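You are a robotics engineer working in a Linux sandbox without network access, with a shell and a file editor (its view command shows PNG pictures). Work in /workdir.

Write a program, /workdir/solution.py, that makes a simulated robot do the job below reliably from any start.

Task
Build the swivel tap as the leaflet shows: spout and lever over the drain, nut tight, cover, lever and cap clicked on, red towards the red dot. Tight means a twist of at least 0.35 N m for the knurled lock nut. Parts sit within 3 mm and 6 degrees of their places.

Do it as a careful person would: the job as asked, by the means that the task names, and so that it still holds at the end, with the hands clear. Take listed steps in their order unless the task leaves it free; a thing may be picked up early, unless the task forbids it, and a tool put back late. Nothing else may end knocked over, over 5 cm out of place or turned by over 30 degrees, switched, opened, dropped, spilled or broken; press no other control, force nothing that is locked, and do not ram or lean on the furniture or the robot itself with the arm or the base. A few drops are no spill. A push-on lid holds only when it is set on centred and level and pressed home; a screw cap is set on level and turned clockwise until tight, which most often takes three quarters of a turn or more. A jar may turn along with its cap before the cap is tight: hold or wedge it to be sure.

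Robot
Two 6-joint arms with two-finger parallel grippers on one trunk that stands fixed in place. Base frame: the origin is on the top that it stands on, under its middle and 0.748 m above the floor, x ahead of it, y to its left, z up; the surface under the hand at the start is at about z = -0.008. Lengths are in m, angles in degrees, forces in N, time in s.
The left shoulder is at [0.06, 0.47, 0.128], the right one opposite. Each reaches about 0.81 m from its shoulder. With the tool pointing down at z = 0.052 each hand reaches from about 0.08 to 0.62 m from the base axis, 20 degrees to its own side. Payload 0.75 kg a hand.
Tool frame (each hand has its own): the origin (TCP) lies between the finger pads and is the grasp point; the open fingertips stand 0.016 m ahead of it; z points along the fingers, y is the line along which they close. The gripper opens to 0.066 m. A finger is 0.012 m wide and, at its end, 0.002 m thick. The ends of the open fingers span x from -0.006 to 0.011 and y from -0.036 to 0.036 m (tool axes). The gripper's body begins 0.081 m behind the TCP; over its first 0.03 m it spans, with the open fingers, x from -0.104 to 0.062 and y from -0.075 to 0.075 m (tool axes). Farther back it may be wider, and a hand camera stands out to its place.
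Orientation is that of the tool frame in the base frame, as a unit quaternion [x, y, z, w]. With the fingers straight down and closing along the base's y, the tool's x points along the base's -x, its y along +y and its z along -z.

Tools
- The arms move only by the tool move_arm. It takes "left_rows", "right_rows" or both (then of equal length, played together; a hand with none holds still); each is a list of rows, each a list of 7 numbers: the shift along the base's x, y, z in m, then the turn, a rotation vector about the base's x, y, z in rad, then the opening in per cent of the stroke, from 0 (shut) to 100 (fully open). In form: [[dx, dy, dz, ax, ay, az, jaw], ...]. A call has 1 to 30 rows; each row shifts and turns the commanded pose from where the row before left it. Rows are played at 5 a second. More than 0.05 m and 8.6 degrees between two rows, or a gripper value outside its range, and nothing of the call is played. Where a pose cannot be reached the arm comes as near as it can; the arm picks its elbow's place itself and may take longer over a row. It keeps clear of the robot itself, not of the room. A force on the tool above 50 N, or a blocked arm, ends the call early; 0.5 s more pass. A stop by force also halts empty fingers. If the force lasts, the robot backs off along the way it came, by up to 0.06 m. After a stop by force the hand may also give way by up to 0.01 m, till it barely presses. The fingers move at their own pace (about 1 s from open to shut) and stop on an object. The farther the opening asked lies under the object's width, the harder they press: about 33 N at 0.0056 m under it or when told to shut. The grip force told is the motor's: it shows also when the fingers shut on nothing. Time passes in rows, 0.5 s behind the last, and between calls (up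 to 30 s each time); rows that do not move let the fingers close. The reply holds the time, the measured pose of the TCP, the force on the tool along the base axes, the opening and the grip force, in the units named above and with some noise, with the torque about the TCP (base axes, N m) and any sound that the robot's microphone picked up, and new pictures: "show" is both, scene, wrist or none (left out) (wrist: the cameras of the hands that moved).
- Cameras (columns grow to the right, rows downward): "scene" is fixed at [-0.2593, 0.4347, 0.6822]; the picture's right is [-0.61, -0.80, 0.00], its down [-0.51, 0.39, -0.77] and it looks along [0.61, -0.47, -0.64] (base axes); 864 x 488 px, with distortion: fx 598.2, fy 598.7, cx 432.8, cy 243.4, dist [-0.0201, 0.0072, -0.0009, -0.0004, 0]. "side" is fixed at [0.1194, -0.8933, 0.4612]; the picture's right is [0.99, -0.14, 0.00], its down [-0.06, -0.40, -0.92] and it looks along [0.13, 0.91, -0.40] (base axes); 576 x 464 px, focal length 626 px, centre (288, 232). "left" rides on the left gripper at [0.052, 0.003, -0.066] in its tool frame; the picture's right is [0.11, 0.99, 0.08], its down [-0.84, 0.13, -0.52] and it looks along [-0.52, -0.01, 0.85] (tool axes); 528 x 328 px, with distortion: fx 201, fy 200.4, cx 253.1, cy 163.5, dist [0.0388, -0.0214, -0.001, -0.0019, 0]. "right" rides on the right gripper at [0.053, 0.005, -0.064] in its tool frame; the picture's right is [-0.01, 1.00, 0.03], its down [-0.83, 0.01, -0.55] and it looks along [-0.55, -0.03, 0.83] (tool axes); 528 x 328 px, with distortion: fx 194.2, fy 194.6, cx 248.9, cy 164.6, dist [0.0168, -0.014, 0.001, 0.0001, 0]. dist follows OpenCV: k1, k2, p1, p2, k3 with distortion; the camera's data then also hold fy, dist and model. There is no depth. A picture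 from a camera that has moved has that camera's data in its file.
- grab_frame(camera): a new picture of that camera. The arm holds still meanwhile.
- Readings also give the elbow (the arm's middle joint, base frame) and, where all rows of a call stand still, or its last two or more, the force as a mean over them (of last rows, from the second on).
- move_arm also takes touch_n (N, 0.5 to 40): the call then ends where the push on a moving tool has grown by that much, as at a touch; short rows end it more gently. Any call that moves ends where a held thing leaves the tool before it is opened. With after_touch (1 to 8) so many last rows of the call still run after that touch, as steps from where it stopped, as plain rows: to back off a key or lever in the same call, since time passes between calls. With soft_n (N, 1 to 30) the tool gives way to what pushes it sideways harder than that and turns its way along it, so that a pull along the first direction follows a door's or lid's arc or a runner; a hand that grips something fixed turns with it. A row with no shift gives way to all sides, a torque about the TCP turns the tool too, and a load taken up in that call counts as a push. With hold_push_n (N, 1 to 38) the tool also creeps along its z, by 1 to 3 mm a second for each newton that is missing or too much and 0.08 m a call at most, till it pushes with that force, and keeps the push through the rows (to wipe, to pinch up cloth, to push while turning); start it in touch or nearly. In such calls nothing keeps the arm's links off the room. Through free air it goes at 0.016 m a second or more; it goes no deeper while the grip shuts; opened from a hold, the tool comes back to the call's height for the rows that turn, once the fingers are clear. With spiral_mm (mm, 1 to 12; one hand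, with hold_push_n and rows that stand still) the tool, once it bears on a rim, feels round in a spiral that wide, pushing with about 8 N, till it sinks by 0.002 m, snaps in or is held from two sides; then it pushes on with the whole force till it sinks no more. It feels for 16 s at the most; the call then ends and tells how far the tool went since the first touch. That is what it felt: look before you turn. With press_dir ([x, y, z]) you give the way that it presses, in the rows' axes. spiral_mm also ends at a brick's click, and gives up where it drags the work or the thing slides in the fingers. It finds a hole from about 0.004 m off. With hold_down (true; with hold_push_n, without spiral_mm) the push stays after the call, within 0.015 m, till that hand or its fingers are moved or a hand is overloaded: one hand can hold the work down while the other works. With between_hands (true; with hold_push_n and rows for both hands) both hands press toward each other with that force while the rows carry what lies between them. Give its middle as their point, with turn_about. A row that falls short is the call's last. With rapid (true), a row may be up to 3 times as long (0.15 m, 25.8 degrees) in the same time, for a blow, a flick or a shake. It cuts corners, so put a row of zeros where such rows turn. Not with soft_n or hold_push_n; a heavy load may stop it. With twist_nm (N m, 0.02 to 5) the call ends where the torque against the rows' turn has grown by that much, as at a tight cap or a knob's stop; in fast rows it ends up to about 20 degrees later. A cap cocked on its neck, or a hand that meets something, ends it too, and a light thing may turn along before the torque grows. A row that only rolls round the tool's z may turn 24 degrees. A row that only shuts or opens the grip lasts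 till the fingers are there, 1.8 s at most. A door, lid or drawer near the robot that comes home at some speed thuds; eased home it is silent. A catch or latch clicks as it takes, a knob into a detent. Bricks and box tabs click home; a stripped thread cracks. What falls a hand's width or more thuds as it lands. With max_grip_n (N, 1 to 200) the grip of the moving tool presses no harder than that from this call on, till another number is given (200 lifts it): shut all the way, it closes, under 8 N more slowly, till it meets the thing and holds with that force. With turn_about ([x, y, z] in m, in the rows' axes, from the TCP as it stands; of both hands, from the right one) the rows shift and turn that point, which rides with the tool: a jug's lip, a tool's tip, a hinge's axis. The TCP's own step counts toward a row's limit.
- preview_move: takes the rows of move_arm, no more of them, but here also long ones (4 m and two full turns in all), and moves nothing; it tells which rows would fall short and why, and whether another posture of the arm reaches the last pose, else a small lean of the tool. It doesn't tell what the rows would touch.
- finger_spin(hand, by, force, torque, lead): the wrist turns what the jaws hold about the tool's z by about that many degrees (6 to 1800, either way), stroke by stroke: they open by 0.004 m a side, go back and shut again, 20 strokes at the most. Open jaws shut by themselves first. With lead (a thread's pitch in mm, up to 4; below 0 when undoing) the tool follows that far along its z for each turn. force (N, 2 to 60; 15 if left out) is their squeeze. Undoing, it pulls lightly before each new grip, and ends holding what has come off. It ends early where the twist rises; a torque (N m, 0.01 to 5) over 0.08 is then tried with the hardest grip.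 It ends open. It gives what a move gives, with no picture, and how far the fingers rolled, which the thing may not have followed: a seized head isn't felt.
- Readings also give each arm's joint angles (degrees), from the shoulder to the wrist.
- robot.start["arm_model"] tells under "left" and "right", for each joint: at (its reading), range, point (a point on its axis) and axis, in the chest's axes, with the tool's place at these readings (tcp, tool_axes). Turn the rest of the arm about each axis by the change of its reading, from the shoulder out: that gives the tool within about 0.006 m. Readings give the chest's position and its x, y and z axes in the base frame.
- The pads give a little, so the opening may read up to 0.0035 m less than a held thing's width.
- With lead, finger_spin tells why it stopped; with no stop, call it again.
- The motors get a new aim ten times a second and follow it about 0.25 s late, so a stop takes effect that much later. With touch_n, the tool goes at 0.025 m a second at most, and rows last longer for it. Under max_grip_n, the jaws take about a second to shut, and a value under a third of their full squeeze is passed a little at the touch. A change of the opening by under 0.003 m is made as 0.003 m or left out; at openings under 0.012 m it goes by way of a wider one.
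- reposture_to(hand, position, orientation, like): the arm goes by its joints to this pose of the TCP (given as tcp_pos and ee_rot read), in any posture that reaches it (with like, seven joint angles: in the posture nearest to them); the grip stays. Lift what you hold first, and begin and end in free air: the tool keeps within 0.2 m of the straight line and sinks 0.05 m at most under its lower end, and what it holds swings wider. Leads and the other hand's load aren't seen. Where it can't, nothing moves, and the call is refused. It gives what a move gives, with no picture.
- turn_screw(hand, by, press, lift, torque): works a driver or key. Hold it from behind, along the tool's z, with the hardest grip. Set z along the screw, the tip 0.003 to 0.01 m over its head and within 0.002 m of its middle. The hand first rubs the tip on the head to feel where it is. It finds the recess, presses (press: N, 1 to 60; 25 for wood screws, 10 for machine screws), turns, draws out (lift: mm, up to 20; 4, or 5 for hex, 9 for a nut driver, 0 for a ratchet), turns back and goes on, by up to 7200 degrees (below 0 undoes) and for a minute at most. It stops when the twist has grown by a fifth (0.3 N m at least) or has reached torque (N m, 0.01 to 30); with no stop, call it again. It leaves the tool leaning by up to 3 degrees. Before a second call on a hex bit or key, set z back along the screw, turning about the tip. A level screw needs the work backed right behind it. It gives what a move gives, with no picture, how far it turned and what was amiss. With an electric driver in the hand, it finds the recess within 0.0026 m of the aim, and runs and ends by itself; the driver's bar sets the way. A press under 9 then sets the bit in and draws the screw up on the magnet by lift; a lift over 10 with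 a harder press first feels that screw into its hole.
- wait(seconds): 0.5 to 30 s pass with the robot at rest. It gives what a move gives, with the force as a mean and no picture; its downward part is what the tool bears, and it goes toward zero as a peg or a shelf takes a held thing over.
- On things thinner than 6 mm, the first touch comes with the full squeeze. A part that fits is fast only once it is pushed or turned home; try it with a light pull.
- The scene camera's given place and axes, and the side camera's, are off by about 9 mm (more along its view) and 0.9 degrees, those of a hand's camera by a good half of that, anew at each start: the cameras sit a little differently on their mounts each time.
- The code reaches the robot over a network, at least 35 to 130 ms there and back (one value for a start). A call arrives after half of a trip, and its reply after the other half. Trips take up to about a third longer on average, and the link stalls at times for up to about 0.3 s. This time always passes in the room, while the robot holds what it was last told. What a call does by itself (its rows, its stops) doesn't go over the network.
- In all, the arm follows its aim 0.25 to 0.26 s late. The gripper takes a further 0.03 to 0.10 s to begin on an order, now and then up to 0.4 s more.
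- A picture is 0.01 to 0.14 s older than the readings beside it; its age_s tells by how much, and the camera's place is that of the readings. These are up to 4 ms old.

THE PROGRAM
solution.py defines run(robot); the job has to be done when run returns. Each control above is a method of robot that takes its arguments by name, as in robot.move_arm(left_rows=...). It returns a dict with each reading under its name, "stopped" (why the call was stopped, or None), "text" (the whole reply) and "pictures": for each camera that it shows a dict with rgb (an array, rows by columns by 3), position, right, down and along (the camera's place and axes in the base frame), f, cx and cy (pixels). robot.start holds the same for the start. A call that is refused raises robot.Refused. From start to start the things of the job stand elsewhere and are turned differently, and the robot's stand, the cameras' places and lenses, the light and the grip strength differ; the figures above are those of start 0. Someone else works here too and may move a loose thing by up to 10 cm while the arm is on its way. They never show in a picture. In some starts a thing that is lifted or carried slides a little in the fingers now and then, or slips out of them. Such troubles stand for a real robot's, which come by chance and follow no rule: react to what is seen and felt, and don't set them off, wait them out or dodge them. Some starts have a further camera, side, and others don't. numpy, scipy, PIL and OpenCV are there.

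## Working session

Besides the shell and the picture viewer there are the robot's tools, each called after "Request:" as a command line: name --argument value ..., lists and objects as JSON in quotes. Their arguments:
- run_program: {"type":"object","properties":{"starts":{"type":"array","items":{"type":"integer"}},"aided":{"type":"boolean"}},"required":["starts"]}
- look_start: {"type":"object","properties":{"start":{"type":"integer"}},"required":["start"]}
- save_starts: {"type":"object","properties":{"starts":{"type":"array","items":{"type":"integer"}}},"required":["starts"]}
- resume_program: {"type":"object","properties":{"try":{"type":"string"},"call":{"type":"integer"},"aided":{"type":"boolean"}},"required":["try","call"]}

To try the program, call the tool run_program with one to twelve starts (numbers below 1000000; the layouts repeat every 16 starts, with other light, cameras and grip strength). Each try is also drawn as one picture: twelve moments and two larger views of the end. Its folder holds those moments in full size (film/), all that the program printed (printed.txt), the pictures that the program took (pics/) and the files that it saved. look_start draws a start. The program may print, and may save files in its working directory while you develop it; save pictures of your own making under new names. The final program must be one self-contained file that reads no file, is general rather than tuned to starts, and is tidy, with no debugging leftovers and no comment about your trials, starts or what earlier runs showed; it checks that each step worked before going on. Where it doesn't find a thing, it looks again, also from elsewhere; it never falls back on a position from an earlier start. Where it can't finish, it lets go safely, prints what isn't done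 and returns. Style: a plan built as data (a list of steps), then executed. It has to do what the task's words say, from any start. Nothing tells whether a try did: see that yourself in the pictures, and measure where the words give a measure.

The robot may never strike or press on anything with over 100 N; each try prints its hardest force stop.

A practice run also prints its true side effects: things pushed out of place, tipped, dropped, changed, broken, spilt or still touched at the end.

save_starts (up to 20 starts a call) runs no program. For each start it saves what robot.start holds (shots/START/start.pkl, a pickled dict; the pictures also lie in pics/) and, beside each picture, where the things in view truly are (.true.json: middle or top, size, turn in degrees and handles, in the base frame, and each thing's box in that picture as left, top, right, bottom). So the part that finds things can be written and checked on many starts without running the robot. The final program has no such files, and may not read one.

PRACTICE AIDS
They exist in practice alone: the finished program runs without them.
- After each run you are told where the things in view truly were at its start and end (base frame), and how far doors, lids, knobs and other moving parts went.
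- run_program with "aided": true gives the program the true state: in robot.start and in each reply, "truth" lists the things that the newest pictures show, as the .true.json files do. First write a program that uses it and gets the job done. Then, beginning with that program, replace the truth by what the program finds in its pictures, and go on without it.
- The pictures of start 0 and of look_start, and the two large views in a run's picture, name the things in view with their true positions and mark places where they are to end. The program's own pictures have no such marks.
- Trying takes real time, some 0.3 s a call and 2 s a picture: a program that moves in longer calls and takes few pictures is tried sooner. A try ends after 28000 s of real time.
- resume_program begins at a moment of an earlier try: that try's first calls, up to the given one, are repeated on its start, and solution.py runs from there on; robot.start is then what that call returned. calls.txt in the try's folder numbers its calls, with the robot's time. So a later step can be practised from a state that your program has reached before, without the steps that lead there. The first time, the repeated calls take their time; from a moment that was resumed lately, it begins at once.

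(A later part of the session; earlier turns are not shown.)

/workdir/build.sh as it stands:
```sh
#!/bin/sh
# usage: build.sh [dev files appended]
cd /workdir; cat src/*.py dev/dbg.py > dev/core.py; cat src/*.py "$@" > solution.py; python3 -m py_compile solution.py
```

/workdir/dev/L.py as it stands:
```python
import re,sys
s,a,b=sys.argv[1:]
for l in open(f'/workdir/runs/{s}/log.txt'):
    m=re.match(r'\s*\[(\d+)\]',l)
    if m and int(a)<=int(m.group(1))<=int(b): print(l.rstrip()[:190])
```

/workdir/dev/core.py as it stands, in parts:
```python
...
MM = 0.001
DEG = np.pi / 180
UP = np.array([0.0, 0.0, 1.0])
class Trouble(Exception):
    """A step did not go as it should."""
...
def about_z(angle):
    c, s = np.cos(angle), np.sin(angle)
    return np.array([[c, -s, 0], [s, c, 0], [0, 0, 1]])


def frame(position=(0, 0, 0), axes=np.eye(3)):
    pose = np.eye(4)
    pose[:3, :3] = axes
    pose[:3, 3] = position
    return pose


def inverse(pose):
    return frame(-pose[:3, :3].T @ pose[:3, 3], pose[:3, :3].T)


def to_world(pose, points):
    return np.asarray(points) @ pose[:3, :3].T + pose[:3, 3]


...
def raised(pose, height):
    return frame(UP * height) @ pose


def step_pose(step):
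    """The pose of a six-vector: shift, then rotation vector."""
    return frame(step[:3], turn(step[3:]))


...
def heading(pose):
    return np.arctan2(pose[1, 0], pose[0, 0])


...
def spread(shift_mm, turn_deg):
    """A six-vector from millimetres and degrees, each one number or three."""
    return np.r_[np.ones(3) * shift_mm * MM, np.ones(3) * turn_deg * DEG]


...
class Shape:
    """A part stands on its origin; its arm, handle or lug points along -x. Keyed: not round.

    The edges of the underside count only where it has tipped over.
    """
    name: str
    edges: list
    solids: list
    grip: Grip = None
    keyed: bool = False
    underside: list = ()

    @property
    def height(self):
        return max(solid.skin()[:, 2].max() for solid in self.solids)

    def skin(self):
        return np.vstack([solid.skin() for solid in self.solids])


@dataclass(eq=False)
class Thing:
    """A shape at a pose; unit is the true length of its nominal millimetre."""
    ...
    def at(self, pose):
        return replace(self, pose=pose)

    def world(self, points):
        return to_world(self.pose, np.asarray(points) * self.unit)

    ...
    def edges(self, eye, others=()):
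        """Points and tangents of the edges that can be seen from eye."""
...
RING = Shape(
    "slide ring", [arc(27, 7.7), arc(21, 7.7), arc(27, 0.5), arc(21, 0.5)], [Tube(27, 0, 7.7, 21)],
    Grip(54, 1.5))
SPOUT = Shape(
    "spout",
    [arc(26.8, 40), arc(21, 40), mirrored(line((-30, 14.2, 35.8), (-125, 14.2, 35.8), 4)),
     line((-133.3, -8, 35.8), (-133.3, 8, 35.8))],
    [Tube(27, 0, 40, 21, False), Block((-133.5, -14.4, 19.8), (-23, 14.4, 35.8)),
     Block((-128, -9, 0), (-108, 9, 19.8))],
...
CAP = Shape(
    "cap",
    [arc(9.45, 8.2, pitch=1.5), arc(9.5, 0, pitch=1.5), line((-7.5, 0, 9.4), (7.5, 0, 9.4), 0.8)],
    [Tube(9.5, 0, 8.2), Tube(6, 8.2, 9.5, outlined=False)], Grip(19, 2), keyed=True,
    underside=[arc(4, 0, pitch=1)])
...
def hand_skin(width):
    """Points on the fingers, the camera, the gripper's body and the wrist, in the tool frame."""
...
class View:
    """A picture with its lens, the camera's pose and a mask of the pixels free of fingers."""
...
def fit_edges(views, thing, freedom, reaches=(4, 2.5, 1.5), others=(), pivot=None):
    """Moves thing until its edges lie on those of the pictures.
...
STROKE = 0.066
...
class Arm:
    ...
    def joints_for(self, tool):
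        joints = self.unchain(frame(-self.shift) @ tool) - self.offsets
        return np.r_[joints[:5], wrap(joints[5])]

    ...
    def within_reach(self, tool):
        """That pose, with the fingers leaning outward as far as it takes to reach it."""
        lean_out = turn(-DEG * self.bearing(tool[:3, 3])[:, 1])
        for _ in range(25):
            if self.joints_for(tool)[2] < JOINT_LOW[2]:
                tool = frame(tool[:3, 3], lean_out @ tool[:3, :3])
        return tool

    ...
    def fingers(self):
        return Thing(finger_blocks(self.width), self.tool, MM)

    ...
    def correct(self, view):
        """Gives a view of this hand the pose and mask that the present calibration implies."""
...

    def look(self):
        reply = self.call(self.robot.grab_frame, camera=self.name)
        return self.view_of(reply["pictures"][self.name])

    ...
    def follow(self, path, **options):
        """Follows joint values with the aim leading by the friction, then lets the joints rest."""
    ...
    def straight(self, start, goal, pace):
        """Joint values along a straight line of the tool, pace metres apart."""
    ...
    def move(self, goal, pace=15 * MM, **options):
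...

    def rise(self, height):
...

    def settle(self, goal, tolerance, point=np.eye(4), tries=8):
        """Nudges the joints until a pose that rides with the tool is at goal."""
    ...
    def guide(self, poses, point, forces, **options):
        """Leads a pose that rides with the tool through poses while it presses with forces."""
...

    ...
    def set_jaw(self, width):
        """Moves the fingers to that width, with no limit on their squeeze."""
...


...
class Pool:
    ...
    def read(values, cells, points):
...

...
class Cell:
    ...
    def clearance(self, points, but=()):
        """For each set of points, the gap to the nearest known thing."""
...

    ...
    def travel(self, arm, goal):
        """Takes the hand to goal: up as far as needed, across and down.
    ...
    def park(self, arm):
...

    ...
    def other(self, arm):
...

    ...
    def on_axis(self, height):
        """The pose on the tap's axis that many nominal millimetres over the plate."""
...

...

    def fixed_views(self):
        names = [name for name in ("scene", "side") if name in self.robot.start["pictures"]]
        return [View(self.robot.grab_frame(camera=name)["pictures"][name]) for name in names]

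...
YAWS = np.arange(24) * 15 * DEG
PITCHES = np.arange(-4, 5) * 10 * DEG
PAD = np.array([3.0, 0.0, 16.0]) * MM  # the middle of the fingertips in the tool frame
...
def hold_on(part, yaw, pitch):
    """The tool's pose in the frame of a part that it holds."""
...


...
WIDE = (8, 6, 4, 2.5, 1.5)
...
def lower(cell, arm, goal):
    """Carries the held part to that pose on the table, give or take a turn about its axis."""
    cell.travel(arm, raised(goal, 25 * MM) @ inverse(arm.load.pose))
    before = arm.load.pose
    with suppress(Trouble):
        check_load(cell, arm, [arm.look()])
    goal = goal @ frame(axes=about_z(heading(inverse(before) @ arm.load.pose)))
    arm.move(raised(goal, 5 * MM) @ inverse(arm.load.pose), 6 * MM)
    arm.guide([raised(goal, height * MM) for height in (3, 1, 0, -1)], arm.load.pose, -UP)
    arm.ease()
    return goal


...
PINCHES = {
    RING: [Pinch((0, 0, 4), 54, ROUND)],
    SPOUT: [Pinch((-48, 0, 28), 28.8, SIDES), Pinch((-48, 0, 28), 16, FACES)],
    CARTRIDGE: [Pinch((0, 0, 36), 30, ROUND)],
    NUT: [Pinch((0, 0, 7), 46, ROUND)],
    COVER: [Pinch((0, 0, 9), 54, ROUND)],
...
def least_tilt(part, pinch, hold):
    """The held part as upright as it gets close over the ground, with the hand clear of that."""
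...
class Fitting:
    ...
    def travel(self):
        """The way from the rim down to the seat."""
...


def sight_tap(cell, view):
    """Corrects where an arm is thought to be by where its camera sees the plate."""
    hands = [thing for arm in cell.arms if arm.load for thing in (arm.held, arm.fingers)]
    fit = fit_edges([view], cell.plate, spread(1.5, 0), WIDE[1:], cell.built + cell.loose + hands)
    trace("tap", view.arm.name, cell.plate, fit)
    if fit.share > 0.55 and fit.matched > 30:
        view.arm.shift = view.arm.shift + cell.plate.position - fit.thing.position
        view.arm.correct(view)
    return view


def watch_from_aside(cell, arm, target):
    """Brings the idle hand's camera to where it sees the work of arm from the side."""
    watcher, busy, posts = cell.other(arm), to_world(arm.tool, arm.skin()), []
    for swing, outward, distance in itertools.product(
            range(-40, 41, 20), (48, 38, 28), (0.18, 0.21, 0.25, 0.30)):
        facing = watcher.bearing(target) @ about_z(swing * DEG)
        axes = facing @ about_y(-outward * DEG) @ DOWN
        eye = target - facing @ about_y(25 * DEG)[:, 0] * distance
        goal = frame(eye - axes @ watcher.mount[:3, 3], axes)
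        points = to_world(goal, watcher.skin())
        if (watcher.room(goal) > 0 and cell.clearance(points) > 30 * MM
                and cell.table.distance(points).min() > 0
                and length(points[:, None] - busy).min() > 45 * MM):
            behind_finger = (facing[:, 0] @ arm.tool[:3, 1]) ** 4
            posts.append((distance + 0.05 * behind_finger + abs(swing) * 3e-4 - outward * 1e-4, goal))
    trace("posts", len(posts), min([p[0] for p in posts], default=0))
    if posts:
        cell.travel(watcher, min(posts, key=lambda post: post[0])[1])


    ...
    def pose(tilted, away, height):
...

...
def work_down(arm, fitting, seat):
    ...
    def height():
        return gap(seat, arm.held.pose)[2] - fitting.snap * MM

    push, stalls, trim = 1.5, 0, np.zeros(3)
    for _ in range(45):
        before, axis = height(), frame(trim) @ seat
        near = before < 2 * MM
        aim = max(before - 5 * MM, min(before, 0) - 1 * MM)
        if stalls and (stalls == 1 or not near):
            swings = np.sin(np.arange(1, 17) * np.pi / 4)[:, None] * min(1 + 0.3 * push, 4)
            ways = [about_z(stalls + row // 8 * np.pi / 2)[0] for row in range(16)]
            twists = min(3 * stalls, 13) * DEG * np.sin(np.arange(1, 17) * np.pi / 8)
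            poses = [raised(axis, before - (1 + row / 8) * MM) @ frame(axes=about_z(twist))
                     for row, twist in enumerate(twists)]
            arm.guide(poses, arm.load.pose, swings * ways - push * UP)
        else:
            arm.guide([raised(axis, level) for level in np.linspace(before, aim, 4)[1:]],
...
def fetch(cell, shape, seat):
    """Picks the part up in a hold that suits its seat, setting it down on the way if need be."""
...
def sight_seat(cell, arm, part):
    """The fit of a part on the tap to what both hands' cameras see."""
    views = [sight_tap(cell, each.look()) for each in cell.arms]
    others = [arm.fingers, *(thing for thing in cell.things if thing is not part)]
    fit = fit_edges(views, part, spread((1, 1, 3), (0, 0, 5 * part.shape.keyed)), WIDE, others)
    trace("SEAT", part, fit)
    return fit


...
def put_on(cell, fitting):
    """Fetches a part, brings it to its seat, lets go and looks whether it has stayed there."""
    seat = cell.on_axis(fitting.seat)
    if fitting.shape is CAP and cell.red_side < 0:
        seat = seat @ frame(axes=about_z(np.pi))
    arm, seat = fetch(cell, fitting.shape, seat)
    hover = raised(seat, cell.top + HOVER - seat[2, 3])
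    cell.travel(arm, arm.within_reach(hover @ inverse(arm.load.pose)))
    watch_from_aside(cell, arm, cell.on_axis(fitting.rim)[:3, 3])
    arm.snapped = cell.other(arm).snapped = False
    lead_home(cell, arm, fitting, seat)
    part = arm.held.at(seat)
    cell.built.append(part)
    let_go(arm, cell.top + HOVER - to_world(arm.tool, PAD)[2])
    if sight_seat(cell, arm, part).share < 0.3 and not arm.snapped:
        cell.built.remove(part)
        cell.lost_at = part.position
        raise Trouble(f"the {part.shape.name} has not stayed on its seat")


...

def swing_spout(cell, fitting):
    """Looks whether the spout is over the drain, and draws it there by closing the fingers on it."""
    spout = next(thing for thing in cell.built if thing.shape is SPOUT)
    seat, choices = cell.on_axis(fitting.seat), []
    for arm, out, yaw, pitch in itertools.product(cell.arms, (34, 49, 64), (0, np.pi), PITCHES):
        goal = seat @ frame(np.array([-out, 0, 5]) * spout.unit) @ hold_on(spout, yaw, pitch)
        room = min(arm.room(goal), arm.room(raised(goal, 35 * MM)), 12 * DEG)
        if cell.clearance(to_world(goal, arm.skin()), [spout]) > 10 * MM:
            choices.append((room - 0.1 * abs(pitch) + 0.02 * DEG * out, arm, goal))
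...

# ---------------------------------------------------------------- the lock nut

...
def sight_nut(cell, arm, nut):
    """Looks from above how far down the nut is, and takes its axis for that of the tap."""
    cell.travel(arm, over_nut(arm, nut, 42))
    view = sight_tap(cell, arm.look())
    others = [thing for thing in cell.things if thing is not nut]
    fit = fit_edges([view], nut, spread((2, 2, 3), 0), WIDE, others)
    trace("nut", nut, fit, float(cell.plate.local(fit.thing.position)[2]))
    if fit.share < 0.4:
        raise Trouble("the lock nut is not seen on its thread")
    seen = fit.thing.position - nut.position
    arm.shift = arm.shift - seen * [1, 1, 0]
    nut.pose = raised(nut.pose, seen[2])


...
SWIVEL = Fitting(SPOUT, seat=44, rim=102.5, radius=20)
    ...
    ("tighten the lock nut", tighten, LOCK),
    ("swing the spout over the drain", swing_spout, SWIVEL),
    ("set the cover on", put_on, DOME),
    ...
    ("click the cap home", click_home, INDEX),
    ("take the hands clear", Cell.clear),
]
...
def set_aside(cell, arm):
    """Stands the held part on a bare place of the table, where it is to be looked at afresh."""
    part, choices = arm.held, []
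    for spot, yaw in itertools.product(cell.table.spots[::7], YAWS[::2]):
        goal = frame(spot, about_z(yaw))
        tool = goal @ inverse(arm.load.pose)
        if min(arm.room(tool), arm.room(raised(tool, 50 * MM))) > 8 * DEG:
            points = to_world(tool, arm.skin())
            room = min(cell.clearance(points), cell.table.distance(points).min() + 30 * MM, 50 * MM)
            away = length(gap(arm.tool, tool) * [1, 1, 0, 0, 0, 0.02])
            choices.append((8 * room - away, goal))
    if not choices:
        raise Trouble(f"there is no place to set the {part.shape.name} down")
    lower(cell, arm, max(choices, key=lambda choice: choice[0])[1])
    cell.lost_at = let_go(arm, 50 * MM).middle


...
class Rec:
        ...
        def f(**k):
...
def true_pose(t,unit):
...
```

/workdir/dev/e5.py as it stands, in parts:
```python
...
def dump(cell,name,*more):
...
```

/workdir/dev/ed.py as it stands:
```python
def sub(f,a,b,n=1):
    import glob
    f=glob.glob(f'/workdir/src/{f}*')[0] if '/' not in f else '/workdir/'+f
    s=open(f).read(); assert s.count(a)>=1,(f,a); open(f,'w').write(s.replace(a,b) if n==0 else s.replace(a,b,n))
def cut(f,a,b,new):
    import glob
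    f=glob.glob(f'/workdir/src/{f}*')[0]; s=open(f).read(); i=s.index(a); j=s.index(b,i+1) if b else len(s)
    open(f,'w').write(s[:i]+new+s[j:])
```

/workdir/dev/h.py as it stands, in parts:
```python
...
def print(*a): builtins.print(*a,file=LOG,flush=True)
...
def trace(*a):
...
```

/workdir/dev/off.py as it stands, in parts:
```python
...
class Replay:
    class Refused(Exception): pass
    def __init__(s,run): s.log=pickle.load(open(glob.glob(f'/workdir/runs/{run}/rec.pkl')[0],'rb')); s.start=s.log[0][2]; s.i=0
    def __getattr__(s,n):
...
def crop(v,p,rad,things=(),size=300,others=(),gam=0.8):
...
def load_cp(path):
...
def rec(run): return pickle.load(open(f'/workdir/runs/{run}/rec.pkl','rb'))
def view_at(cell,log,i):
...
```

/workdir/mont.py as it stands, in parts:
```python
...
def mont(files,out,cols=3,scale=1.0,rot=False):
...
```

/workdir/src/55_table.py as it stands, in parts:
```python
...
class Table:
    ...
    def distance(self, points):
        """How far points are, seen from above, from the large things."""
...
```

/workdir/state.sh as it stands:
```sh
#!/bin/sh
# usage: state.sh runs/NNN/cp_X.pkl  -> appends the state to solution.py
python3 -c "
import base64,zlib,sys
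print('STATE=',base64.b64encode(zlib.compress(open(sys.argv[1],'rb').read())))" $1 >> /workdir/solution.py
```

```bash
cd /workdir/dev && cat > /tmp/e1.py <<'EOF'
from ed import *
cut('80','def swing_spout','# ---------------------------------------------------------------- the lock nut','')
sub('80','''    others = [arm.fingers, *(thing for thing in cell.things if thing is not part)]
    fit = fit_edges(views, part, spread((1, 1, 3), (0, 0, 5 * part.shape.keyed)), WIDE, others)
''','''    sight_spout(cell, views)
    others = [arm.fingers, *(thing for thing in cell.things if thing is not part)]
    fit = fit_edges(views, part, spread((1, 1, 3), (0, 0, 5 * part.shape.keyed)), WIDE, others)
''')
sub('80','''    arm, seat = fetch(cell, fitting.shape, seat)
''','''    if abs(cell.swing) > 12 * DEG:
        swing_spout(cell)
    arm, seat = fetch(cell, fitting.shape, seat)
''')
sub('80','''    others = [thing for thing in cell.things if thing is not nut]
''','''    sight_spout(cell, [view])
    others = [thing for thing in cell.things if thing is not nut]
''')
cut('80','def sight_tap','def watch_from_aside','')
open('/workdir/src/78_spout.py','w').write('''# ---------------------------------------------------------------- the swivelling spout

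SPOUT_ARM = replace(SPOUT, edges=SPOUT.edges[2:])
WIDEST_SWING = 45 * DEG  # in one stroke


def sight_tap(cell, view):
    """Corrects where an arm is thought to be by where its camera sees the plate."""
    hands = [thing for arm in cell.arms if arm.load for thing in (arm.held, arm.fingers)]
    fit = fit_edges([view], cell.plate, spread(1.5, 0), WIDE[1:], cell.built + cell.loose + hands)
    trace("tap", view.arm.name, cell.plate, fit)
    if fit.share > 0.55 and fit.matched > 30:
        view.arm.shift = view.arm.shift + cell.plate.position - fit.thing.position
        view.arm.correct(view)
    return view


def sight_spout(cell, views):
    """Finds which way the spout on the tap points, as any touch may swing it."""
    if not (spout := cell.spout):
        return
    others = [thing for thing in cell.things if thing is not spout]
    fits = [fit_edges(views, Thing(SPOUT_ARM, swung(spout.pose, angle * DEG), spout.unit),
                      spread((0.3, 0.3, 1), (0, 0, 5)), WIDE, others) for angle in range(0, 360, 6)]
    best = max(fits, key=lambda fit: fit.matched - 0.35 * fit.shown + 3 * (fit is fits[0]))
    trace("swing", spout, best, float(cell.swing / DEG))
    if best.matched > 8:
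        spout.pose = swung(spout.pose, heading(inverse(spout.pose) @ best.thing.pose))


def spout_hold(cell):
    """The arm and the hold that suit best to lead the spout toward the drain."""
    spout, choices = cell.spout, []
    angles = np.linspace(0, -np.clip(cell.swing, -WIDEST_SWING, WIDEST_SWING), 4)
    for arm, out, yaw, pitch in itertools.product(cell.arms, (34, 49, 64, 78), (0, np.pi), PITCHES):
        hold = frame(np.array([-out, 0, 5]) * spout.unit) @ hold_on(spout, yaw, pitch)
        tools = [swung(spout.pose, angle) @ hold for angle in angles]
        room = min(*map(arm.room, tools + [raised(tool, 35 * MM) for tool in tools]), 12 * DEG)
        roll = np.ptp([arm.joints_for(tool)[5] for tool in tools])
        points = np.vstack([to_world(tool, hand_skin(STROKE)) for tool in tools])
        if room > -3 * DEG and roll < np.pi and cell.clearance(points, [spout]) > 10 * MM:
            crowding = max(-cell.table.distance(points).min(), 0)
            merit = room - 0.1 * abs(pitch) - 0.02 * DEG * abs(out - 64) - 2 * crowding
            choices.append((merit, arm, hold))
    if not choices:
        raise Trouble("no hand gets at the spout")
    return max(choices, key=lambda choice: choice[0])[1:]


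def swing_spout(cell):
    """Looks whether the spout is over the drain, and leads it there between the fingers."""
    spout, aim = cell.spout, None
    for attempt in range(9):
        (arm, hold), expected = spout_hold(cell), cell.swing
        cell.park(cell.other(arm))
        cell.travel(arm, arm.within_reach(raised(spout.pose @ hold, 35 * MM)))
        sight_spout(cell, [sight_tap(cell, arm.look())])
        miss = cell.swing
        if abs(miss) < min(1.2 + 0.3 * attempt, 2.4) * DEG:
            return
        if abs(miss - expected) > 10 * DEG:
            continue
        lag = 0 if aim is None else np.clip(miss - aim, -3 * DEG, 3 * DEG)
        aim = miss - np.clip(miss, -WIDEST_SWING, WIDEST_SWING) - lag
        angles = np.linspace(aim - miss, 0, int(abs(aim - miss) / (4 * DEG)) + 1)[::-1]
        grips = [swung(spout.pose, angle) @ hold for angle in angles]
        arm.move(arm.within_reach(raised(grips[0], 25 * MM)))
        arm.follow(arm.straight(arm.tool, grips[0], 8 * MM) + [*map(arm.joints_for, grips[1:])])
        arm.settle(grips[-1], spread((0.8, 0.8, 2), 1))
        arm.set_jaw(0)
        arm.set_jaw(STROKE)
        spout.pose = swung(spout.pose, aim - miss)
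        arm.rise(35 * MM)
    raise Trouble("the spout does not stay over the drain")


''')
sub('10','''def step_pose(step):''','''def swung(pose, angle):
    return pose @ frame(axes=about_z(angle))


def step_pose(step):''')
sub('60','''    def fixed_views(self):''','''    @property
    def spout(self):
        return next((thing for thing in self.built if thing.shape is SPOUT), None)

    @property
    def swing(self):
        """The angle by which the spout on the tap points past the drain."""
        return heading(inverse(self.plate.pose) @ self.spout.pose) if self.spout else 0

    def fixed_views(self):''')
sub('90','swing_spout, SWIVEL),','swing_spout),')
sub('90','''    ("take the hands clear"''','''    ("see that the spout is still over the drain", swing_spout),
    ("take the hands clear"''')
sub('90','''    part, choices = arm.held, []
    for spot, yaw in itertools.product(cell.table.spots[::7], YAWS[::2]):
        goal = frame(spot, about_z(yaw))
''','''    part, choices = arm.held, []
    stance = least_tilt(part, PINCHES[part.shape][0], inverse(arm.load.pose))
    for spot, yaw in itertools.product(cell.table.spots[::7], YAWS[::2]):
        goal = frame(spot, about_z(yaw)) @ stance
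''')
sub('75','''    arm.guide([raised(goal, height * MM) for height in (3, 1, 0, -1)], arm.load.pose, -UP)
''','''    if arm.force[2] < 10:
        arm.guide([raised(goal, height * MM) for height in (3, 1, 0, -1)], arm.load.pose, -UP)
''')
EOF
python3 /tmp/e1.py 2>&1 || PYTHONPATH=. python3 /tmp/e1.py; cd ..; ./build.sh dev/dbg.py dev/h.py; grep -n "frame(axes=about_z" src/*.py; cat src/55_table.py; grep -n "69\b" runs/046_start114/log.txt | head
```

```text
Traceback (most recent call last):
  File "/tmp/e1.py", line 1, in <module>
    from ed import *
ModuleNotFoundError: No module named 'ed'
src/10_geometry.py:77:    return pose @ frame(axes=about_z(angle))
src/57_finding.py:127:    return cap.at(cap.pose @ frame(axes=about_z(np.arctan2(-x, y))))
src/70_grasps.py:59:        goal = goal @ frame(axes=about_z(YAWS[placing[:, column].argmin()] - YAWS[row]))
src/75_picking.py:95:    goal = goal @ frame(axes=about_z(heading(inverse(before) @ arm.load.pose)))
src/80_handling.py:107:            poses = [raised(axis, before - (1 + row / 8) * MM) @ frame(axes=about_z(twist))
src/80_handling.py:210:        seat = seat @ frame(axes=about_z(np.pi))
src/80_handling.py:288:        arm.guide([raised(tips @ frame(axes=about_z(angle)), -lead * angle) for angle in angles],
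src/80_handling.py:305:        arm.guide([tips @ frame(axes=about_z(angle))] * 2, frame(PAD), -2 * UP)
# ---------------------------------------------------------------- free space

POLE = Shape("pole", [], [Tube(58, 0, 85), Tube(30, 85, 500)])
ARM_FOOT = Shape(
    "arm foot", [], [Block((-110, -105, -10), (105, 105, 15)), Tube(115, 0, 90), Tube(80, 0, 140)])


def table_pixels(view):
    """The pixels that have the hue and the brightness of the table top."""
    red, _, blue = np.log(cv2.GaussianBlur(view.rgb, (0, 0), 1.5) + 5).transpose(2, 0, 1)
    bluish = blue - red > np.percentile((blue - red)[view.mask > 0], 90) - 0.2
    return np.float32(bluish & (blue > np.median(blue[bluish & (view.mask > 0)]) - 0.5))


class Table:
    """The table's level, where it is bare and where large things stand that are not parts."""

    def __init__(self, views, level, known):
        self.level = level
        self.chart = chart = Chart((-0.1, -0.75), (0.8, 0.75), 10 * MM)
        votes = voters = 0
        for view in views:
            pixels = view.project(chart.points(level))
            votes = votes + view.shows(pixels) * view.sample(pixels, table_pixels(view))
            voters = voters + view.shows(pixels)
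        bare = votes > 0.35 * voters
        for thing, height in itertools.product(known, (5 * MM, 25 * MM)):
            bare |= thing.distance(chart.points(level + height)) < 30 * MM
        self.spots = chart.points(level)[distance_transform_edt(bare) * chart.pitch > 45 * MM]
        taken = binary_opening(~bare & (chart.places[..., 0] > 0.2), np.ones((4, 4)))
        self.room = (distance_transform_edt(~taken) - distance_transform_edt(taken)).T * chart.pitch

    def distance(self, points):
        """How far points are, seen from above, from the large things."""
        cells = np.moveaxis((points[..., :2] - self.chart.low) / self.chart.pitch, -1, 0)
        return map_coordinates(self.room, cells, order=1, mode="nearest")


108:[181] load slide ring [-0.2 0.1 0.4 | 0.0 0.0 -0.0] 0.69/271 lean 0.2 true-est [-3.  2.  2.] yaw 0 tilt 1 l w49.6 g33 F[-2.  4. -1.]
128:   TRUE ring z38.8, spout z41.9 a69 t2, ring z86.1 t2
159:[239] tap right plate [-0.1 0.0 -0.1 | 0.0 0.0 -0.0] 0.69/144 lean 0.0 
167:   TRUE ring z38.8, spout z41.9 a69 t2, cartridge z75.9 a0 t1, ring z86.1 t2
183:[269] level [0.7 1.6 -1.2 | 0.6 -0.4 -0.1] r w44.0 g33 F[ -9. -15.  -2.]
197:   TRUE ring z38.8, spout z41.9 a69 t2, cartridge z75.9 a0 t1, ring z86.1 t2, nut z102.6
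217:   TRUE ring z38.8, spout z41.9 a69 t2, cartridge z75.9 a0, ring z86.1 t2, nut z99.5
224:   TRUE ring z38.8, spout z41.9 a69 t2, cartridge z75.9 a0, ring z86.1 t2, nut z99.5
226:[368] == cover right 1.69 True 0
236:[386] load cover [-0.2 -0.1 -0.5 | -0.1 0.1 0.0] 0.69/232 lean 0.6 true-est [-3.  1.  2.] yaw 0 tilt 1 r w51.6 g33 F[-3. -5. -2.]
```

```bash
cd /workdir/dev && cat > /tmp/e2.py <<'EOF'
from ed import *
sub('57','cap.at(cap.pose @ frame(axes=about_z(np.arctan2(-x, y))))','cap.at(swung(cap.pose, np.arctan2(-x, y)))')
sub('70','goal = goal @ frame(axes=about_z(YAWS[placing[:, column].argmin()] - YAWS[row]))','goal = swung(goal, YAWS[placing[:, column].argmin()] - YAWS[row])')
sub('75','goal = goal @ frame(axes=about_z(heading(inverse(before) @ arm.load.pose)))','goal = swung(goal, heading(inverse(before) @ arm.load.pose))')
sub('80','raised(axis, before - (1 + row / 8) * MM) @ frame(axes=about_z(twist))','swung(raised(axis, before - (1 + row / 8) * MM), twist)')
sub('80','seat = seat @ frame(axes=about_z(np.pi))','seat = swung(seat, np.pi)')
sub('80','raised(tips @ frame(axes=about_z(angle)), -lead * angle)','raised(swung(tips, angle), -lead * angle)')
sub('80','[tips @ frame(axes=about_z(angle))] * 2','[swung(tips, angle)] * 2')
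sub('80','if stalls and (stalls == 1 or not near):','if stalls and not near or stalls == 1 and fitting.shape is not RING:')
EOF
PYTHONPATH=. python3 /tmp/e2.py; cd ..; ./build.sh dev/dbg.py dev/h.py; cd dev; cat > t52.py <<'EOF'
from off import *
from core import *
import core
core.trace=lambda *a:None
for d in sorted(glob.glob('../runs/0[34]*')):
    cps=sorted(int(f.split('_')[-1][:-4]) for f in glob.glob(d+'/cp_*.pkl'))
    if len(cps)<12: continue
    try: cell=load_cp(f'{d}/cp_{cps[-1]}.pkl')[0]
    except Exception as e: continue
    if len(cell.built)<8: continue
    o=[]
    for a in (0,30,-30,70,-70,130,-130):
        cell.spout.pose=swung(cell.on_axis(44),a*DEG)
        try:
            arm,hold=spout_hold(cell); t=cell.spout.pose@hold
            o.append(f'{a}:{arm.name[0]} {-hold[0,3]/cell.plate.unit:.0f} p{np.arcsin(hold[2,0])/DEG:.0f} r{arm.room(t)/DEG:.0f}')
        except Trouble: o.append(f'{a}: none')
    print(d[8:],' | '.join(o))
EOF
python3 t52.py | tail -32
```

```text
046_start112 0:l 121 p0 r42 | 30:l 121 p0 r25 | -30:l 121 p0 r52 | 70:r 121 p0 r34 | -70:l 121 p0 r51 | 130: none | -130:l 80 p-10 r39
046_start114 0:l 107 p0 r33 | 30:r 121 p0 r45 | -30:l 121 p0 r43 | 70:r 121 p0 r50 | -70:l 121 p0 r42 | 130:r 107 p0 r36 | -130:l 124 p-10 r8
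046_start201 0:l 107 p0 r47 | 30:l 121 p0 r38 | -30:l 121 p0 r52 | 70:r 121 p0 r41 | -70:l 121 p0 r52 | 130:r 77 p0 r20 | -130:l 92 p0 r31
046_start203 0:l 121 p0 r55 | 30:l 121 p0 r44 | -30:l 121 p0 r51 | 70:l 121 p0 r25 | -70:l 121 p0 r45 | 130:l 124 p-10 r30 | -130:l 80 p-10 r54
046_start205 0:r 107 p0 r51 | 30:r 121 p0 r53 | -30:r 121 p0 r41 | 70:r 121 p0 r52 | -70:l 121 p0 r34 | 130:r 107 p0 r46 | -130:r 124 p-10 r19
046_start207 0:l 121 p0 r48 | 30:l 121 p0 r36 | -30:l 121 p0 r52 | 70:r 121 p0 r43 | -70:l 121 p0 r49 | 130:r 85 p-30 r18 | -130:l 121 p0 r52
```

```bash
cd /workdir && ./build.sh dev/dbg.py dev/h.py && ./state.sh runs/046_start114/cp_204.pkl
```

```text
(no output)
```

Request:
resume_program --try "046_start114" --call 204 --aided true

```text
start 114: the program ran to its end; ended at 1186 s after 372 calls; force stops 0; side effects: none; picture: runs/047_start114/film.png
truly, at the start (base frame, m): slide ring middle [0.333, 0.157, -0.005], turned -50.0 degrees; chrome spout middle [0.425, 0.273, 0.01], turned 180.0 degrees; slide ring middle [0.112, 0.246, -0.005], turned 78.0 degrees; tap cartridge middle [0.407, -0.126, 0.02], turned -31.0 degrees; knurled lock nut middle [0.265, -0.295, -0.002], turned -82.0 degrees; dome cover middle [0.116, -0.216, 0.003], turned 13.0 degrees; tap lever middle [0.272, -0.116, 0.005], turned 155.0 degrees; index cap middle [0.237, -0.415, -0.004], turned -105.0 degrees; leaflet middle [0.601, -0.066, 0.121], turned -95.0 degrees
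truly, at the end (base frame, m): slide ring middle [0.351, -0.021, 0.038], turned -128.0 degrees; chrome spout middle [0.3, -0.011, 0.061], turned -102.0 degrees; slide ring middle [0.35, -0.021, 0.085], turned 133.0 degrees; tap cartridge middle [0.349, -0.021, 0.1], turned -100.0 degrees; knurled lock nut middle [0.351, -0.022, 0.101], turned -109.0 degrees; dome cover middle [0.351, -0.022, 0.101], turned 166.0 degrees; tap lever middle [0.321, -0.016, 0.129], turned -101.0 degrees; index cap middle [0.351, -0.021, 0.143], turned -107.0 degrees; plumbing toolbox lid middle [0.683, 0.385, 0.166], turned to -0.0 degrees (shut 0.0, open 105.0); duct tape middle [0.489, -0.56, 0.014], turned -136.0 degrees; leaflet middle [0.601, -0.066, 0.121], turned -95.0 degrees
truly, parts that move: plumbing toolbox lid turns from 0 (shut) to 105 (open) degrees: -0 at the start, -0 to -0 on the way, -0 at the end
TROUBLE 437 the lever is not where it was seen
calls 575 t 669
   TRUE ring z38.8, spout z45.0 a0 t1, cartridge z75.9 a2, ring z86.1 t1, cover z94.4, nut z99.5, lever z122.1 a1, cap z144.8 a-5
```

```bash
cd /workdir && grep -n "swing\|DONE\|TRUE\|TROUBLE" runs/047_start114/log.txt | cut -c1-170; cd dev; python3 L.py 047_start114 428 440 | cut -c1-200; python3 L.py 047_start114 510 565 | cut -c1-170
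```

```text
38:[249] swing spout [-0.2 0.8 -2.6 | 0.0 -0.0 68.4] 0.66/97 lean 0.0  6.14e-16
40:DONE set the cartridge in, its lug in the notch 249 65
41:   TRUE ring z38.8, spout z41.9 a69 t2, cartridge z75.9 a2, ring z86.1 t2
44:[253] swing spout [0.3 0.1 -0.8 | 0.0 0.0 0.7] 0.81/52 lean 0.0  68.4
46:[261] swing spout [0.2 -0.1 1.5 | -0.0 0.0 -0.1] 0.56/52 lean 0.0  24.1
48:[269] swing spout [0.6 -0.2 0.3 | 0.0 0.0 -1.0] 0.50/52 lean 0.0  0.12
77:[303] swing spout [0.7 -0.6 -2.3 | 0.0 -0.0 1.4] 0.66/104 lean 0.0  -0.843
79:DONE set the lock nut on its thread 303 155
80:   TRUE ring z38.8, spout z43.0 a0 t2, cartridge z76.9 a2, ring z86.1 t2, nut z102.6
83:[308] swing spout [0.0 0.2 1.2 | -0.0 0.0 -1.5] 0.96/26 lean 0.0  0.597
99:[368] swing spout [0.0 0.1 1.3 | -0.0 0.0 -0.1] 0.96/26 lean 0.0  -0.917
101:DONE tighten the lock nut 368 267
102:   TRUE ring z38.8, spout z43.0 a0 t2, cartridge z75.9 a1, ring z86.1 t2, nut z99.5
105:[373] swing spout [0.7 0.0 -0.0 | 0.0 0.0 0.0] 0.60/52 lean 0.0  -1.01
106:DONE swing the spout over the drain 373 278
107:   TRUE ring z38.8, spout z43.0 a0 t2, cartridge z75.9 a1, ring z86.1 t2, nut z99.5
143:[418] swing spout [0.0 -0.1 -1.1 | -0.0 0.0 0.6] 0.65/78 lean 0.0  -0.997
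145:DONE set the cover on 418 362
146:   TRUE ring z38.8, spout z45.0 a0 t1, cartridge z75.9 a1, ring z86.1 t1, cover z94.4, nut z99.5
154:DONE click the cover home 431 383
155:   TRUE ring z38.8, spout z45.0 a0 t1, cartridge z75.9 a1, ring z86.1 t1, cover z94.4, nut z99.5
159:TROUBLE 437 the lever is not where it was seen
194:[503] swing spout [0.0 0.2 0.6 | -0.0 0.0 -0.7] 0.71/52 lean 0.0  -0.399
196:DONE set the lever on, over the drain 503 554
197:   TRUE ring z38.8, spout z45.0 a0 t1, cartridge z75.9 a1, ring z86.1 t1, cover z94.4, nut z99.5, lever z122.1 a1
205:DONE click the lever home 515 573
206:   TRUE ring z38.8, spout z45.0 a0 t1, cartridge z75.9 a1, ring z86.1 t1, cover z94.4, nut z99.5, lever z122.1 a1
230:[554] swing spout [0.0 -0.0 -1.3 | -0.0 -0.0 0.6] 0.77/71 lean 0.0  -1.14
232:DONE set the cap on, red towards the red dot 554 635
233:   TRUE ring z38.8, spout z45.0 a0 t1, cartridge z75.9 a2, ring z86.1 t1, cover z94.4, nut z99.5, lever z122.1 a1, cap z144.8 a-5
241:DONE click the cap home 567 654
242:   TRUE ring z38.8, spout z45.0 a0 t1, cartridge z75.9 a2, ring z86.1 t1, cover z94.4, nut z99.5, lever z122.1 a1, cap z144.8 a-5
245:[571] swing spout [0.2 0.2 -0.4 | -0.0 0.0 -0.5] 0.77/52 lean 0.0  -0.513
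246:DONE see that the spout is still over the drain 571 663
247:   TRUE ring z38.8, spout z45.0 a0 t1, cartridge z75.9 a2, ring z86.1 t1, cover z94.4, nut z99.5, lever z122.1 a1, cap z144.8 a-5
249:DONE take the hands clear 574 668
250:   TRUE ring z38.8, spout z45.0 a0 t1, cartridge z75.9 a2, ring z86.1 t1, cover z94.4, nut z99.5, lever z122.1 a1, cap z144.8 a-5
252:   TRUE ring z38.8, spout z45.0 a0 t1, cartridge z75.9 a2, ring z86.1 t1, cover z94.4, nut z99.5, lever z122.1 a1, cap z144.8 a-5
[428] press 33.6 [0.7 0.8 0.0 | 0.1 -0.2 -0.0] r w26.4 g0 F[ 5.  8. 34.]
[429] press 40 [0.7 0.8 0.0 | 0.1 -0.2 -0.0] r w26.4 g0 F[ 5.  7. 37.]
[432] == lever right 1.21 True 0
[437] measure lever [2.0 1.5 -1.6 | 0.0 -0.0 2.6] 0.43/170 lean 0.0 true-est [-5.  0.  5.] yaw -1 tilt 0
[510] press 20.8 [0.9 0.3 1.2 | 0.1 -0.0 -0.0] r w22.6 g0 F[-3. -5. 17.]
[511] press 27.2 [0.8 0.2 1.3 | 0.1 -0.2 -0.0] r w22.6 g0 F[ 2.  2. 25.]
[512] press 33.6 [0.8 -0.0 1.3 | 0.1 -0.2 -0.0] r w22.4 g0 F[ 1.  2. 29.]
[513] press 40 [0.8 -0.0 1.2 | 0.1 -0.2 -0.0] r w22.4 g0 F[ 5.  8. 40.]
[516] == cap right 4.13 True -20
[521] measure cap [0.7 -0.8 6.5 | 0.0 0.0 1.9] 0.69/83 lean 0.0 true-est [-4.  4. -3.] yaw -1 tilt 0
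[523] measure cap [-3.1 1.3 -0.0 | 0.0 -0.0 0.9] 0.67/82 lean 0.0 true-est [ 3. -1.  4.] yaw -2 tilt 0
[529] closed [0.2 -0.2 1.3 | -0.1 0.0 0.1] r w17.6 g33 F[-2. -2. 11.]
[531]   own cap [4.1 -3.5 3.2 | 0.0 0.0 0.0] 0.94/50 lean 0.4 true-est [-2.  1.  0.] yaw -1 tilt 0
[531] load cap [4.2 -3.7 3.3 | 0.0 0.0 1.6] 0.94/50 lean 0.4 true-est [-2.  1.  0.] yaw -3 tilt 0 r w17.4 g33 F[-3.  0.  1.]
[533] posts 17 0.245
[535] tap left plate [-0.1 0.2 0.7 | 0.0 0.0 0.0] 0.99/90 lean 0.0
[536] tap right plate [0.2 0.6 1.1 | -0.0 0.0 -0.0] 0.89/111 lean 0.0
[536]   own cap [0.4 -0.3 0.4 | 0.0 0.0 -0.0] 0.96/50 lean 0.5 true-est [-4.  2.  2.] yaw -3 tilt 1
[536] load cap [0.3 -0.1 0.2 | 0.0 0.0 -1.0] 0.76/109 lean 0.5 true-est [-4.  2.  2.] yaw -2 tilt 1 r w17.4 g33 F[4. 6. 3.]
[542] over [-0.4 -0.4 2.6 | -0.1 0.2 -0.0] r w17.4 g33 F[-2. -3. -2.]
[543] touch [0.2 -0.0 -0.8 | -0.2 -0.0 -0.1] r w17.4 g33 F[3. 4. 3.]
[544] slid [-0.0 0.3 -4.3 | -0.1 0.0 -0.3] r w17.4 g33 F[4. 5. 1.]
[545] level [-0.6 -0.5 -3.2 | -0.4 0.1 -0.1] r w17.4 g33 F[-5. -6. -2.]
[546] in [-0.1 0.3 -4.1 | -0.0 0.0 0.0] r w17.4 g33 F[5. 5. 4.]
[547] down 1.5 0 [0.3 0.3 0.6 | 0.2 -0.1 -0.1] r w17.4 g33 F[-0. -2.  5.] [0. 0. 0.]
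[548] down 1.21 0 [0.3 0.3 0.6 | 0.2 -0.1 -0.1] r w17.4 g33 F[2. 2. 5.] [0. 0. 0.]
   [549]>> heard: snap
[549] down 4.21 1 [0.4 0.0 -0.3 | -0.0 0.0 -0.7] r w17.4 g33 F[-7. -9.  6.] [0. 0. 0.]
[553] tap left plate [-0.1 0.0 0.1 | -0.0 0.0 0.0] 0.98/89 lean 0.0
[554] tap right plate [-0.1 -0.2 -0.2 | -0.0 0.0 -0.0] 0.90/125 lean 0.0
[554] swing spout [0.0 -0.0 -1.3 | -0.0 -0.0 0.6] 0.77/71 lean 0.0  -1.14
[554] SEAT cap [0.5 0.3 -0.6 | 0.0 0.0 -3.2] 0.61/165 lean 0.0 true-est [-3.  2.  2.] yaw -2 tilt 0
[560] press 8 [-0.9 0.4 -0.6 | 0.2 0.1 0.0] r w0.0 g23 F[-6. -7.  3.]
[561] press 14.4 [-0.9 0.4 -0.7 | -0.0 -0.0 0.0] r w0.0 g24 F[ 3.  5. 18.]
[562] press 20.8 [-1.0 0.4 -0.7 | -0.2 0.2 0.0] r w0.0 g24 F[-3. -2. 19.]
[563] press 27.2 [-0.9 0.4 -0.7 | -0.0 -0.0 0.0] r w0.0 g23 F[ 2.  2. 26.]
[564] press 33.6 [-0.9 0.4 -0.7 | -0.0 -0.0 0.0] r w0.0 g23 F[ 1.  3. 36.]
[565] press 40 [-1.1 0.3 -0.7 | -0.2 0.2 0.0] r w0.0 g23 F[ -8. -12.  29.]
```

```bash
cd /workdir && for d in runs/0[234]*; do [ -f $d/log.txt ] && f=$d/log.txt || f=$d/printed.txt; l=$(grep "TRUE.*cap z" $f | tail -1 | sed 's/.*spout z[0-9.]* \(a[-0-9]*\).*cartridge z[0-9.]* \(a[-0-9]*\).*lever z[0-9.]* \(a[-0-9]*\).*cap z[0-9.]* \(a[-0-9]*\).*/sp \1 ca \2 le \3 cap \4/'); [ -n "$l" ] && echo $d $l $(grep "load cap" $f | tail -2 | sed 's/.*yaw \([-0-9]*\).*/\1/') $(grep "SEAT cap" $f | tail -1 | sed 's/.*| \(.*\)\] \([0-9./]*\).*yaw \([-0-9]*\).*/S \1 y\3/'); done; grep -h "^\[[0-9]*\] measure" runs/0[34]*/log.txt | awk '{for(i=1;i<=NF;i++) if($i ~ /^[01]\.[0-9]+\/[0-9]+$/){split($i,a,"/"); if(a[1]<0.56) print $0}}' | cut -c1-140 | grep "lean 0.0" | head -40
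```

```text
runs/034_start1 sp a-0 ca a-1 le a-0 cap a-0 -0 0
runs/034_start3 sp a-1 ca a-1 le a-1 cap a0 0 0
runs/034_start4 sp a0 ca a-1 le a-1 cap a-2 -1 2
runs/037_start11 sp a-1 ca a1 le a0 cap a-3 -1 -2 S -0.0 -0.0 -9.8] 0.58/134 lean 0.0 true-est [-5. 1. 1. y7
runs/037_start12 sp a1 ca a0 le a0 cap a0 -1 1 S 0.0 -0.0 -0.8] 0.76/106 lean 0.0 true-est [-2. 3. 0. y1
runs/037_start13 sp a1 ca a-0 le a-1 cap a-0 -1 -0 S 0.0 -0.0 0.8] 0.66/117 lean 0.0 true-est [-2. -1. -3. y-1
runs/037_start15 sp a1 ca a-4 le a-3 cap a1 1 1 S -0.0 0.0 8.2] 0.65/136 lean 0.0 true-est [ 1. -1. -1. y-8
runs/037_start6 sp a0 ca a-2 le a0 cap a0 -1 -1 S 0.0 -0.0 2.0] 0.70/125 lean 0.0 true-est [-2. -4. 0. y-2
runs/037_start7 sp a2 ca a0 le a0 cap a1 1 2 S 0.0 -0.0 0.8] 0.60/116 lean 0.0 true-est [-3. 3. 0. y1
runs/037_start8 sp a-0 ca a2 le a1 cap a-0 -0 -1 S 0.0 0.0 -1.3] 0.69/124 lean 0.0 true-est [ 1. 5. -1. y1
runs/037_start9 sp a-1 ca a1 le a-1 cap a-1 -0 -1 S 0.0 -0.0 -1.1] 0.56/122 lean 0.0 true-est [ 4. -0. 0. y0
runs/046_start112 sp a-0 ca a2 le a-1 cap a-0 -0 -0 S 0.0 -0.0 -0.1] 0.76/165 lean 0.0 true-est [ 6. -3. -0. y-0
runs/046_start114 sp a-13 ca a-1 le a-2 cap a-2 -5 -4 S 0.0 0.0 0.4] 0.58/165 lean 0.0 true-est [-3. 1. 2. y-2
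runs/046_start201 sp a-2 ca a-2 le a-3 cap a-1 -2 0 S 0.0 0.0 -1.0] 0.80/165 lean 0.0 true-est [ 5. 0. -1. y0
runs/046_start203 sp a-1 ca a-1 le a1 cap a-3 -1 158 S -0.0 -0.0 -2.5] 0.69/165 lean 0.0 true-est [-6. 1. -0. y-0
runs/046_start205 sp a-0 ca a-1 le a2 cap a-0 -1 0 S -0.0 -0.0 -0.3] 0.79/142 lean 0.0 true-est [-3. -1. -1. y0
runs/046_start207 sp a0 ca a-2 le a-2 cap a-2 0 -1 S -0.0 0.0 -2.7] 0.74/153 lean 0.0 true-est [ 1. -0. -1. y1
runs/047_start114 sp a0 ca a2 le a1 cap a-5 -3 -2 S 0.0 0.0 -3.2] 0.61/165 lean 0.0 true-est [-3. 2. 2. y-2
[472] measure lever [1.8 -0.4 -1.9 | -0.0 -0.0 -0.5] 0.51/167 lean 0.0 true-est [-1.  4.  3.] yaw -1 tilt 0
[66] measure slide ring [1.4 -1.3 0.5 | -0.0 -0.0 -0.0] 0.08/182 lean 0.0 true-est [-38. -43.   2.] yaw 0 tilt 0
[358] measure cover [1.8 0.9 -0.1 | 0.0 -0.0 -0.0] 0.55/152 lean 0.0 true-est [-5.  1.  1.] yaw 0 tilt 0
[360] measure cover [0.1 0.4 -0.7 | 0.0 -0.0 0.0] 0.55/153 lean 0.0 true-est [-5.  0.  2.] yaw 0 tilt 0
[481] measure lever [-3.6 -3.4 -1.1 | 0.0 0.0 2.2] 0.27/169 lean 0.0 true-est [-8. 13.  5.] yaw -7 tilt 0
[86] measure lock nut [2.4 2.3 0.3 | -0.0 -0.0 0.0] 0.05/133 lean 0.0 true-est [27. 56.  1.] yaw -0 tilt 0
[66] measure cap [1.5 -0.6 0.2 | -0.0 0.0 176.3] 0.25/81 lean 0.0 true-est [-47. -38.   2.] yaw -170 tilt 0
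[122] measure cover [-0.6 0.0 1.7 | -0.0 -0.0 -0.0] 0.50/151 lean 0.0 true-est [3. 5. 1.] yaw -0 tilt 0
[176] measure lever [1.4 0.0 0.4 | 0.0 -0.0 0.4] 0.47/170 lean 0.0 true-est [-5.  2.  1.] yaw 0 tilt 0
[228] measure cover [0.6 1.5 -0.5 | 0.0 -0.0 0.0] 0.53/150 lean 0.0 true-est [-4. -1.  2.] yaw 0 tilt 0
[158] measure lever [0.0 -3.3 -1.8 | -0.0 0.0 -1.1] 0.49/169 lean 0.0 true-est [3. 4. 5.] yaw -1 tilt 0
[243] measure cover [1.5 2.6 0.2 | 0.0 0.0 -0.0] 0.07/142 lean 0.0 true-est [-73.  28.   3.] yaw -0 tilt 0
[282] measure cover [0.6 1.2 -1.0 | 0.0 -0.0 -0.0] 0.52/151 lean 0.0 true-est [ 3. -3.  4.] yaw 0 tilt 0
[69] measure cap [0.4 2.6 -1.5 | 0.0 -0.0 110.5] 0.12/81 lean 0.0 true-est [ 14. -81.   4.] yaw -116 tilt 0
[198] measure lever [1.0 1.1 -0.2 | 0.0 -0.0 0.1] 0.55/170 lean 0.0 true-est [-5.  2.  2.] yaw 0 tilt 0
[270] measure lever [0.2 3.2 -2.4 | 0.0 0.0 1.0] 0.50/167 lean 0.0 true-est [-4. -6.  3.] yaw 0 tilt 0
[433] measure lever [1.8 1.7 -1.4 | -0.0 0.0 2.2] 0.45/169 lean 0.0 true-est [-5.  0.  5.] yaw -0 tilt 0
[458] measure lever [0.9 0.6 1.7 | 0.0 -0.0 0.4] 0.50/145 lean 0.0 true-est [-2.  2.  2.] yaw 1 tilt 0
[72] measure slide ring [-2.0 0.6 0.0 | -0.0 -0.0 0.0] 0.14/183 lean 0.0 true-est [ 69. -16.   1.] yaw 0 tilt 0
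[437] measure lever [2.0 1.5 -1.6 | 0.0 -0.0 2.6] 0.43/170 lean 0.0 true-est [-5.  0.  5.] yaw -1 tilt 0grep: runs/027_start10/printed.txt: No such file or directory
```

```bash
cd /workdir && sed -n 105,130p src/57_finding.py; cd dev; cat > t53.py <<'EOF'
from off import *
from core import *
import core,re
ims=[];D=[]
for d in sorted(glob.glob('../runs/0[234]*')):
    run_=d[8:]
    f=d+'/log.txt' if os.path.exists(d+'/log.txt') else d+'/printed.txt'
    if not os.path.exists(f) or not os.path.exists(d+'/rec.pkl'): continue
    txt=open(f).read(); ns=[int(n) for n in re.findall(r'^\[(\d+)\] load cap',txt,re.M)]
    cps=sorted(int(f.split('_')[-1][:-4]) for f in glob.glob(d+'/cp_*.pkl'))
    if not ns or not cps or int(run_[:3])<30: continue
    log=rec(run_); n0=cps[0] if 'DONE find' not in txt else 0
    try: cell=load_cp(f'{d}/cp_{cps[-1]}.pkl')[0]
    except Exception as e: continue
    for n in ns:
        name=re.search(rf'^\[{n}\] load cap.* ([lr]) w',txt,re.M)[1]
        for i in (n-n0,n-n0-1):
            if i<len(log) and log[i][0]=='grab_frame' and log[i][1]['camera'][0]==name:
                v=view_at(cell,log,i); T=[t for t in log[i][2].get('truth') or [] if 'cap' in t['name']]
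                if not T or T[0]['tilt']>8: break
                P=true_pose(T[0],cell.plate.unit); tool=v.arm.tool
                cap=Thing(CAP,frame(to_world(tool,PAD)-UP*2*MM,P[:3,:3]),cell.plate.unit)
                fit=fit_edges([v],cap,spread(3,0.1),WIDE,[v.arm.fingers])
                v2=View.__new__(View); vars(v2).update(vars(v),arm=1,rgb=v.rgb.astype(np.uint8))
                D.append((run_,n,v2,fit.thing.pose,cap.unit,tool,v.arm.width))
                im=crop(v,fit.thing.world([0,0,8]),0.014,[fit.thing],200); cv2.putText(im,f'{run_} {n}',(2,12),0,0.4,(0,255,255)); ims.append(im)
                break
pickle.dump(D,open('caps.pkl','wb')); print(len(D))
mont(ims[-28:],7)
EOF
python3 t53.py; cat ../mont.py
```

```text
                       lambda view, pixels: edge_field(view.sample(pixels), 0.6))
        score = sum(circle_strength(field, radius * unit / chart.pitch) for radius in look.radii)
        for other in others:
            score[other.distance(chart.points(level + 7 * MM)) < 6 * MM] = 0
        turns = np.array([about_z(yaw * DEG) for yaw in range(0, 360, 2 if shape.keyed else 360)])
        score[score < maximum_filter(score, 3)] = 0
        for _, place in chart.peaks(score, 24, 5 * MM):
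            part = Thing(shape, frame((*place, level)), unit)
            views = self.nearest(part.world(UP * look.height))
            tinted = self.tint_match(views, part, turns) if views else np.zeros(1)
            if tinted.max() > 0.3:
                best = (tinted + 2 * self.edge_match(views, part, turns)).argmax()
                fit = fit_edges(views, part.at(frame(part.position, turns[best].T)), SLIDING,
                                (3, 2, 1.5), others)
                yield fit.share * self.tint_match(views, fit.thing, turns[:1])[0], fit.thing


def turned_to_red(views, cap):
    """The cap, turned so that its red half is where the pictures show red."""
    ring = arc(5, 9.4, pitch=0.8)[:, :3]
    tints = pooled(views, cap.world(ring)[None], lambda view, pixels: np.log(view.sample(pixels) + 10))
    x, y, _ = (tints[0] @ TINT_AXES[1]) @ ring
    return cap.at(swung(cap.pose, np.arctan2(-x, y)))


37
import sys, cv2, numpy as np
def mont(files,out,cols=3,scale=1.0,rot=False):
    ims=[cv2.imread(f) if isinstance(f,str) else f for f in files]
    if rot: ims=[cv2.rotate(i,cv2.ROTATE_180) for i in ims]
    ims=[cv2.resize(i,None,fx=scale,fy=scale,interpolation=cv2.INTER_CUBIC if scale>1 else cv2.INTER_AREA) for i in ims]
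    for f,i in zip(files,ims):
        if isinstance(f,str): cv2.putText(i,f.split('/')[-1][:-4],(3,12),0,0.45,(0,255,255),1)
    h=max(i.shape[0] for i in ims); w=max(i.shape[1] for i in ims)
    rows=(len(ims)+cols-1)//cols
    M=np.zeros((rows*h,cols*w,3),np.uint8)
    for k,i in enumerate(ims): M[k//cols*h:k//cols*h+i.shape[0],k%cols*w:k%cols*w+i.shape[1]]=i
    cv2.imwrite(out,M)
if __name__=='__main__':
    mont(sys.argv[4:],'/workdir/pics/m.png',int(sys.argv[1]),float(sys.argv[2]),sys.argv[3]=='r')Traceback (most recent call last):
  File "/workdir/dev/t53.py", line 29, in <module>
    mont(ims[-28:],7)
    ~~~~^^^^^^^^^^^^^
  File "/workdir/mont.py", line 12, in mont
    cv2.imwrite(out,M)
    ~~~~~~~~~~~^^^^^^^
cv2.error: OpenCV(4.12.0) :-1: error: (-5:Bad argument) in function 'imwrite'
> Overload resolution failed:
>  - Expected 'filename' to be a str or path-like object
>  - Expected 'filename' to be a str or path-like object
```

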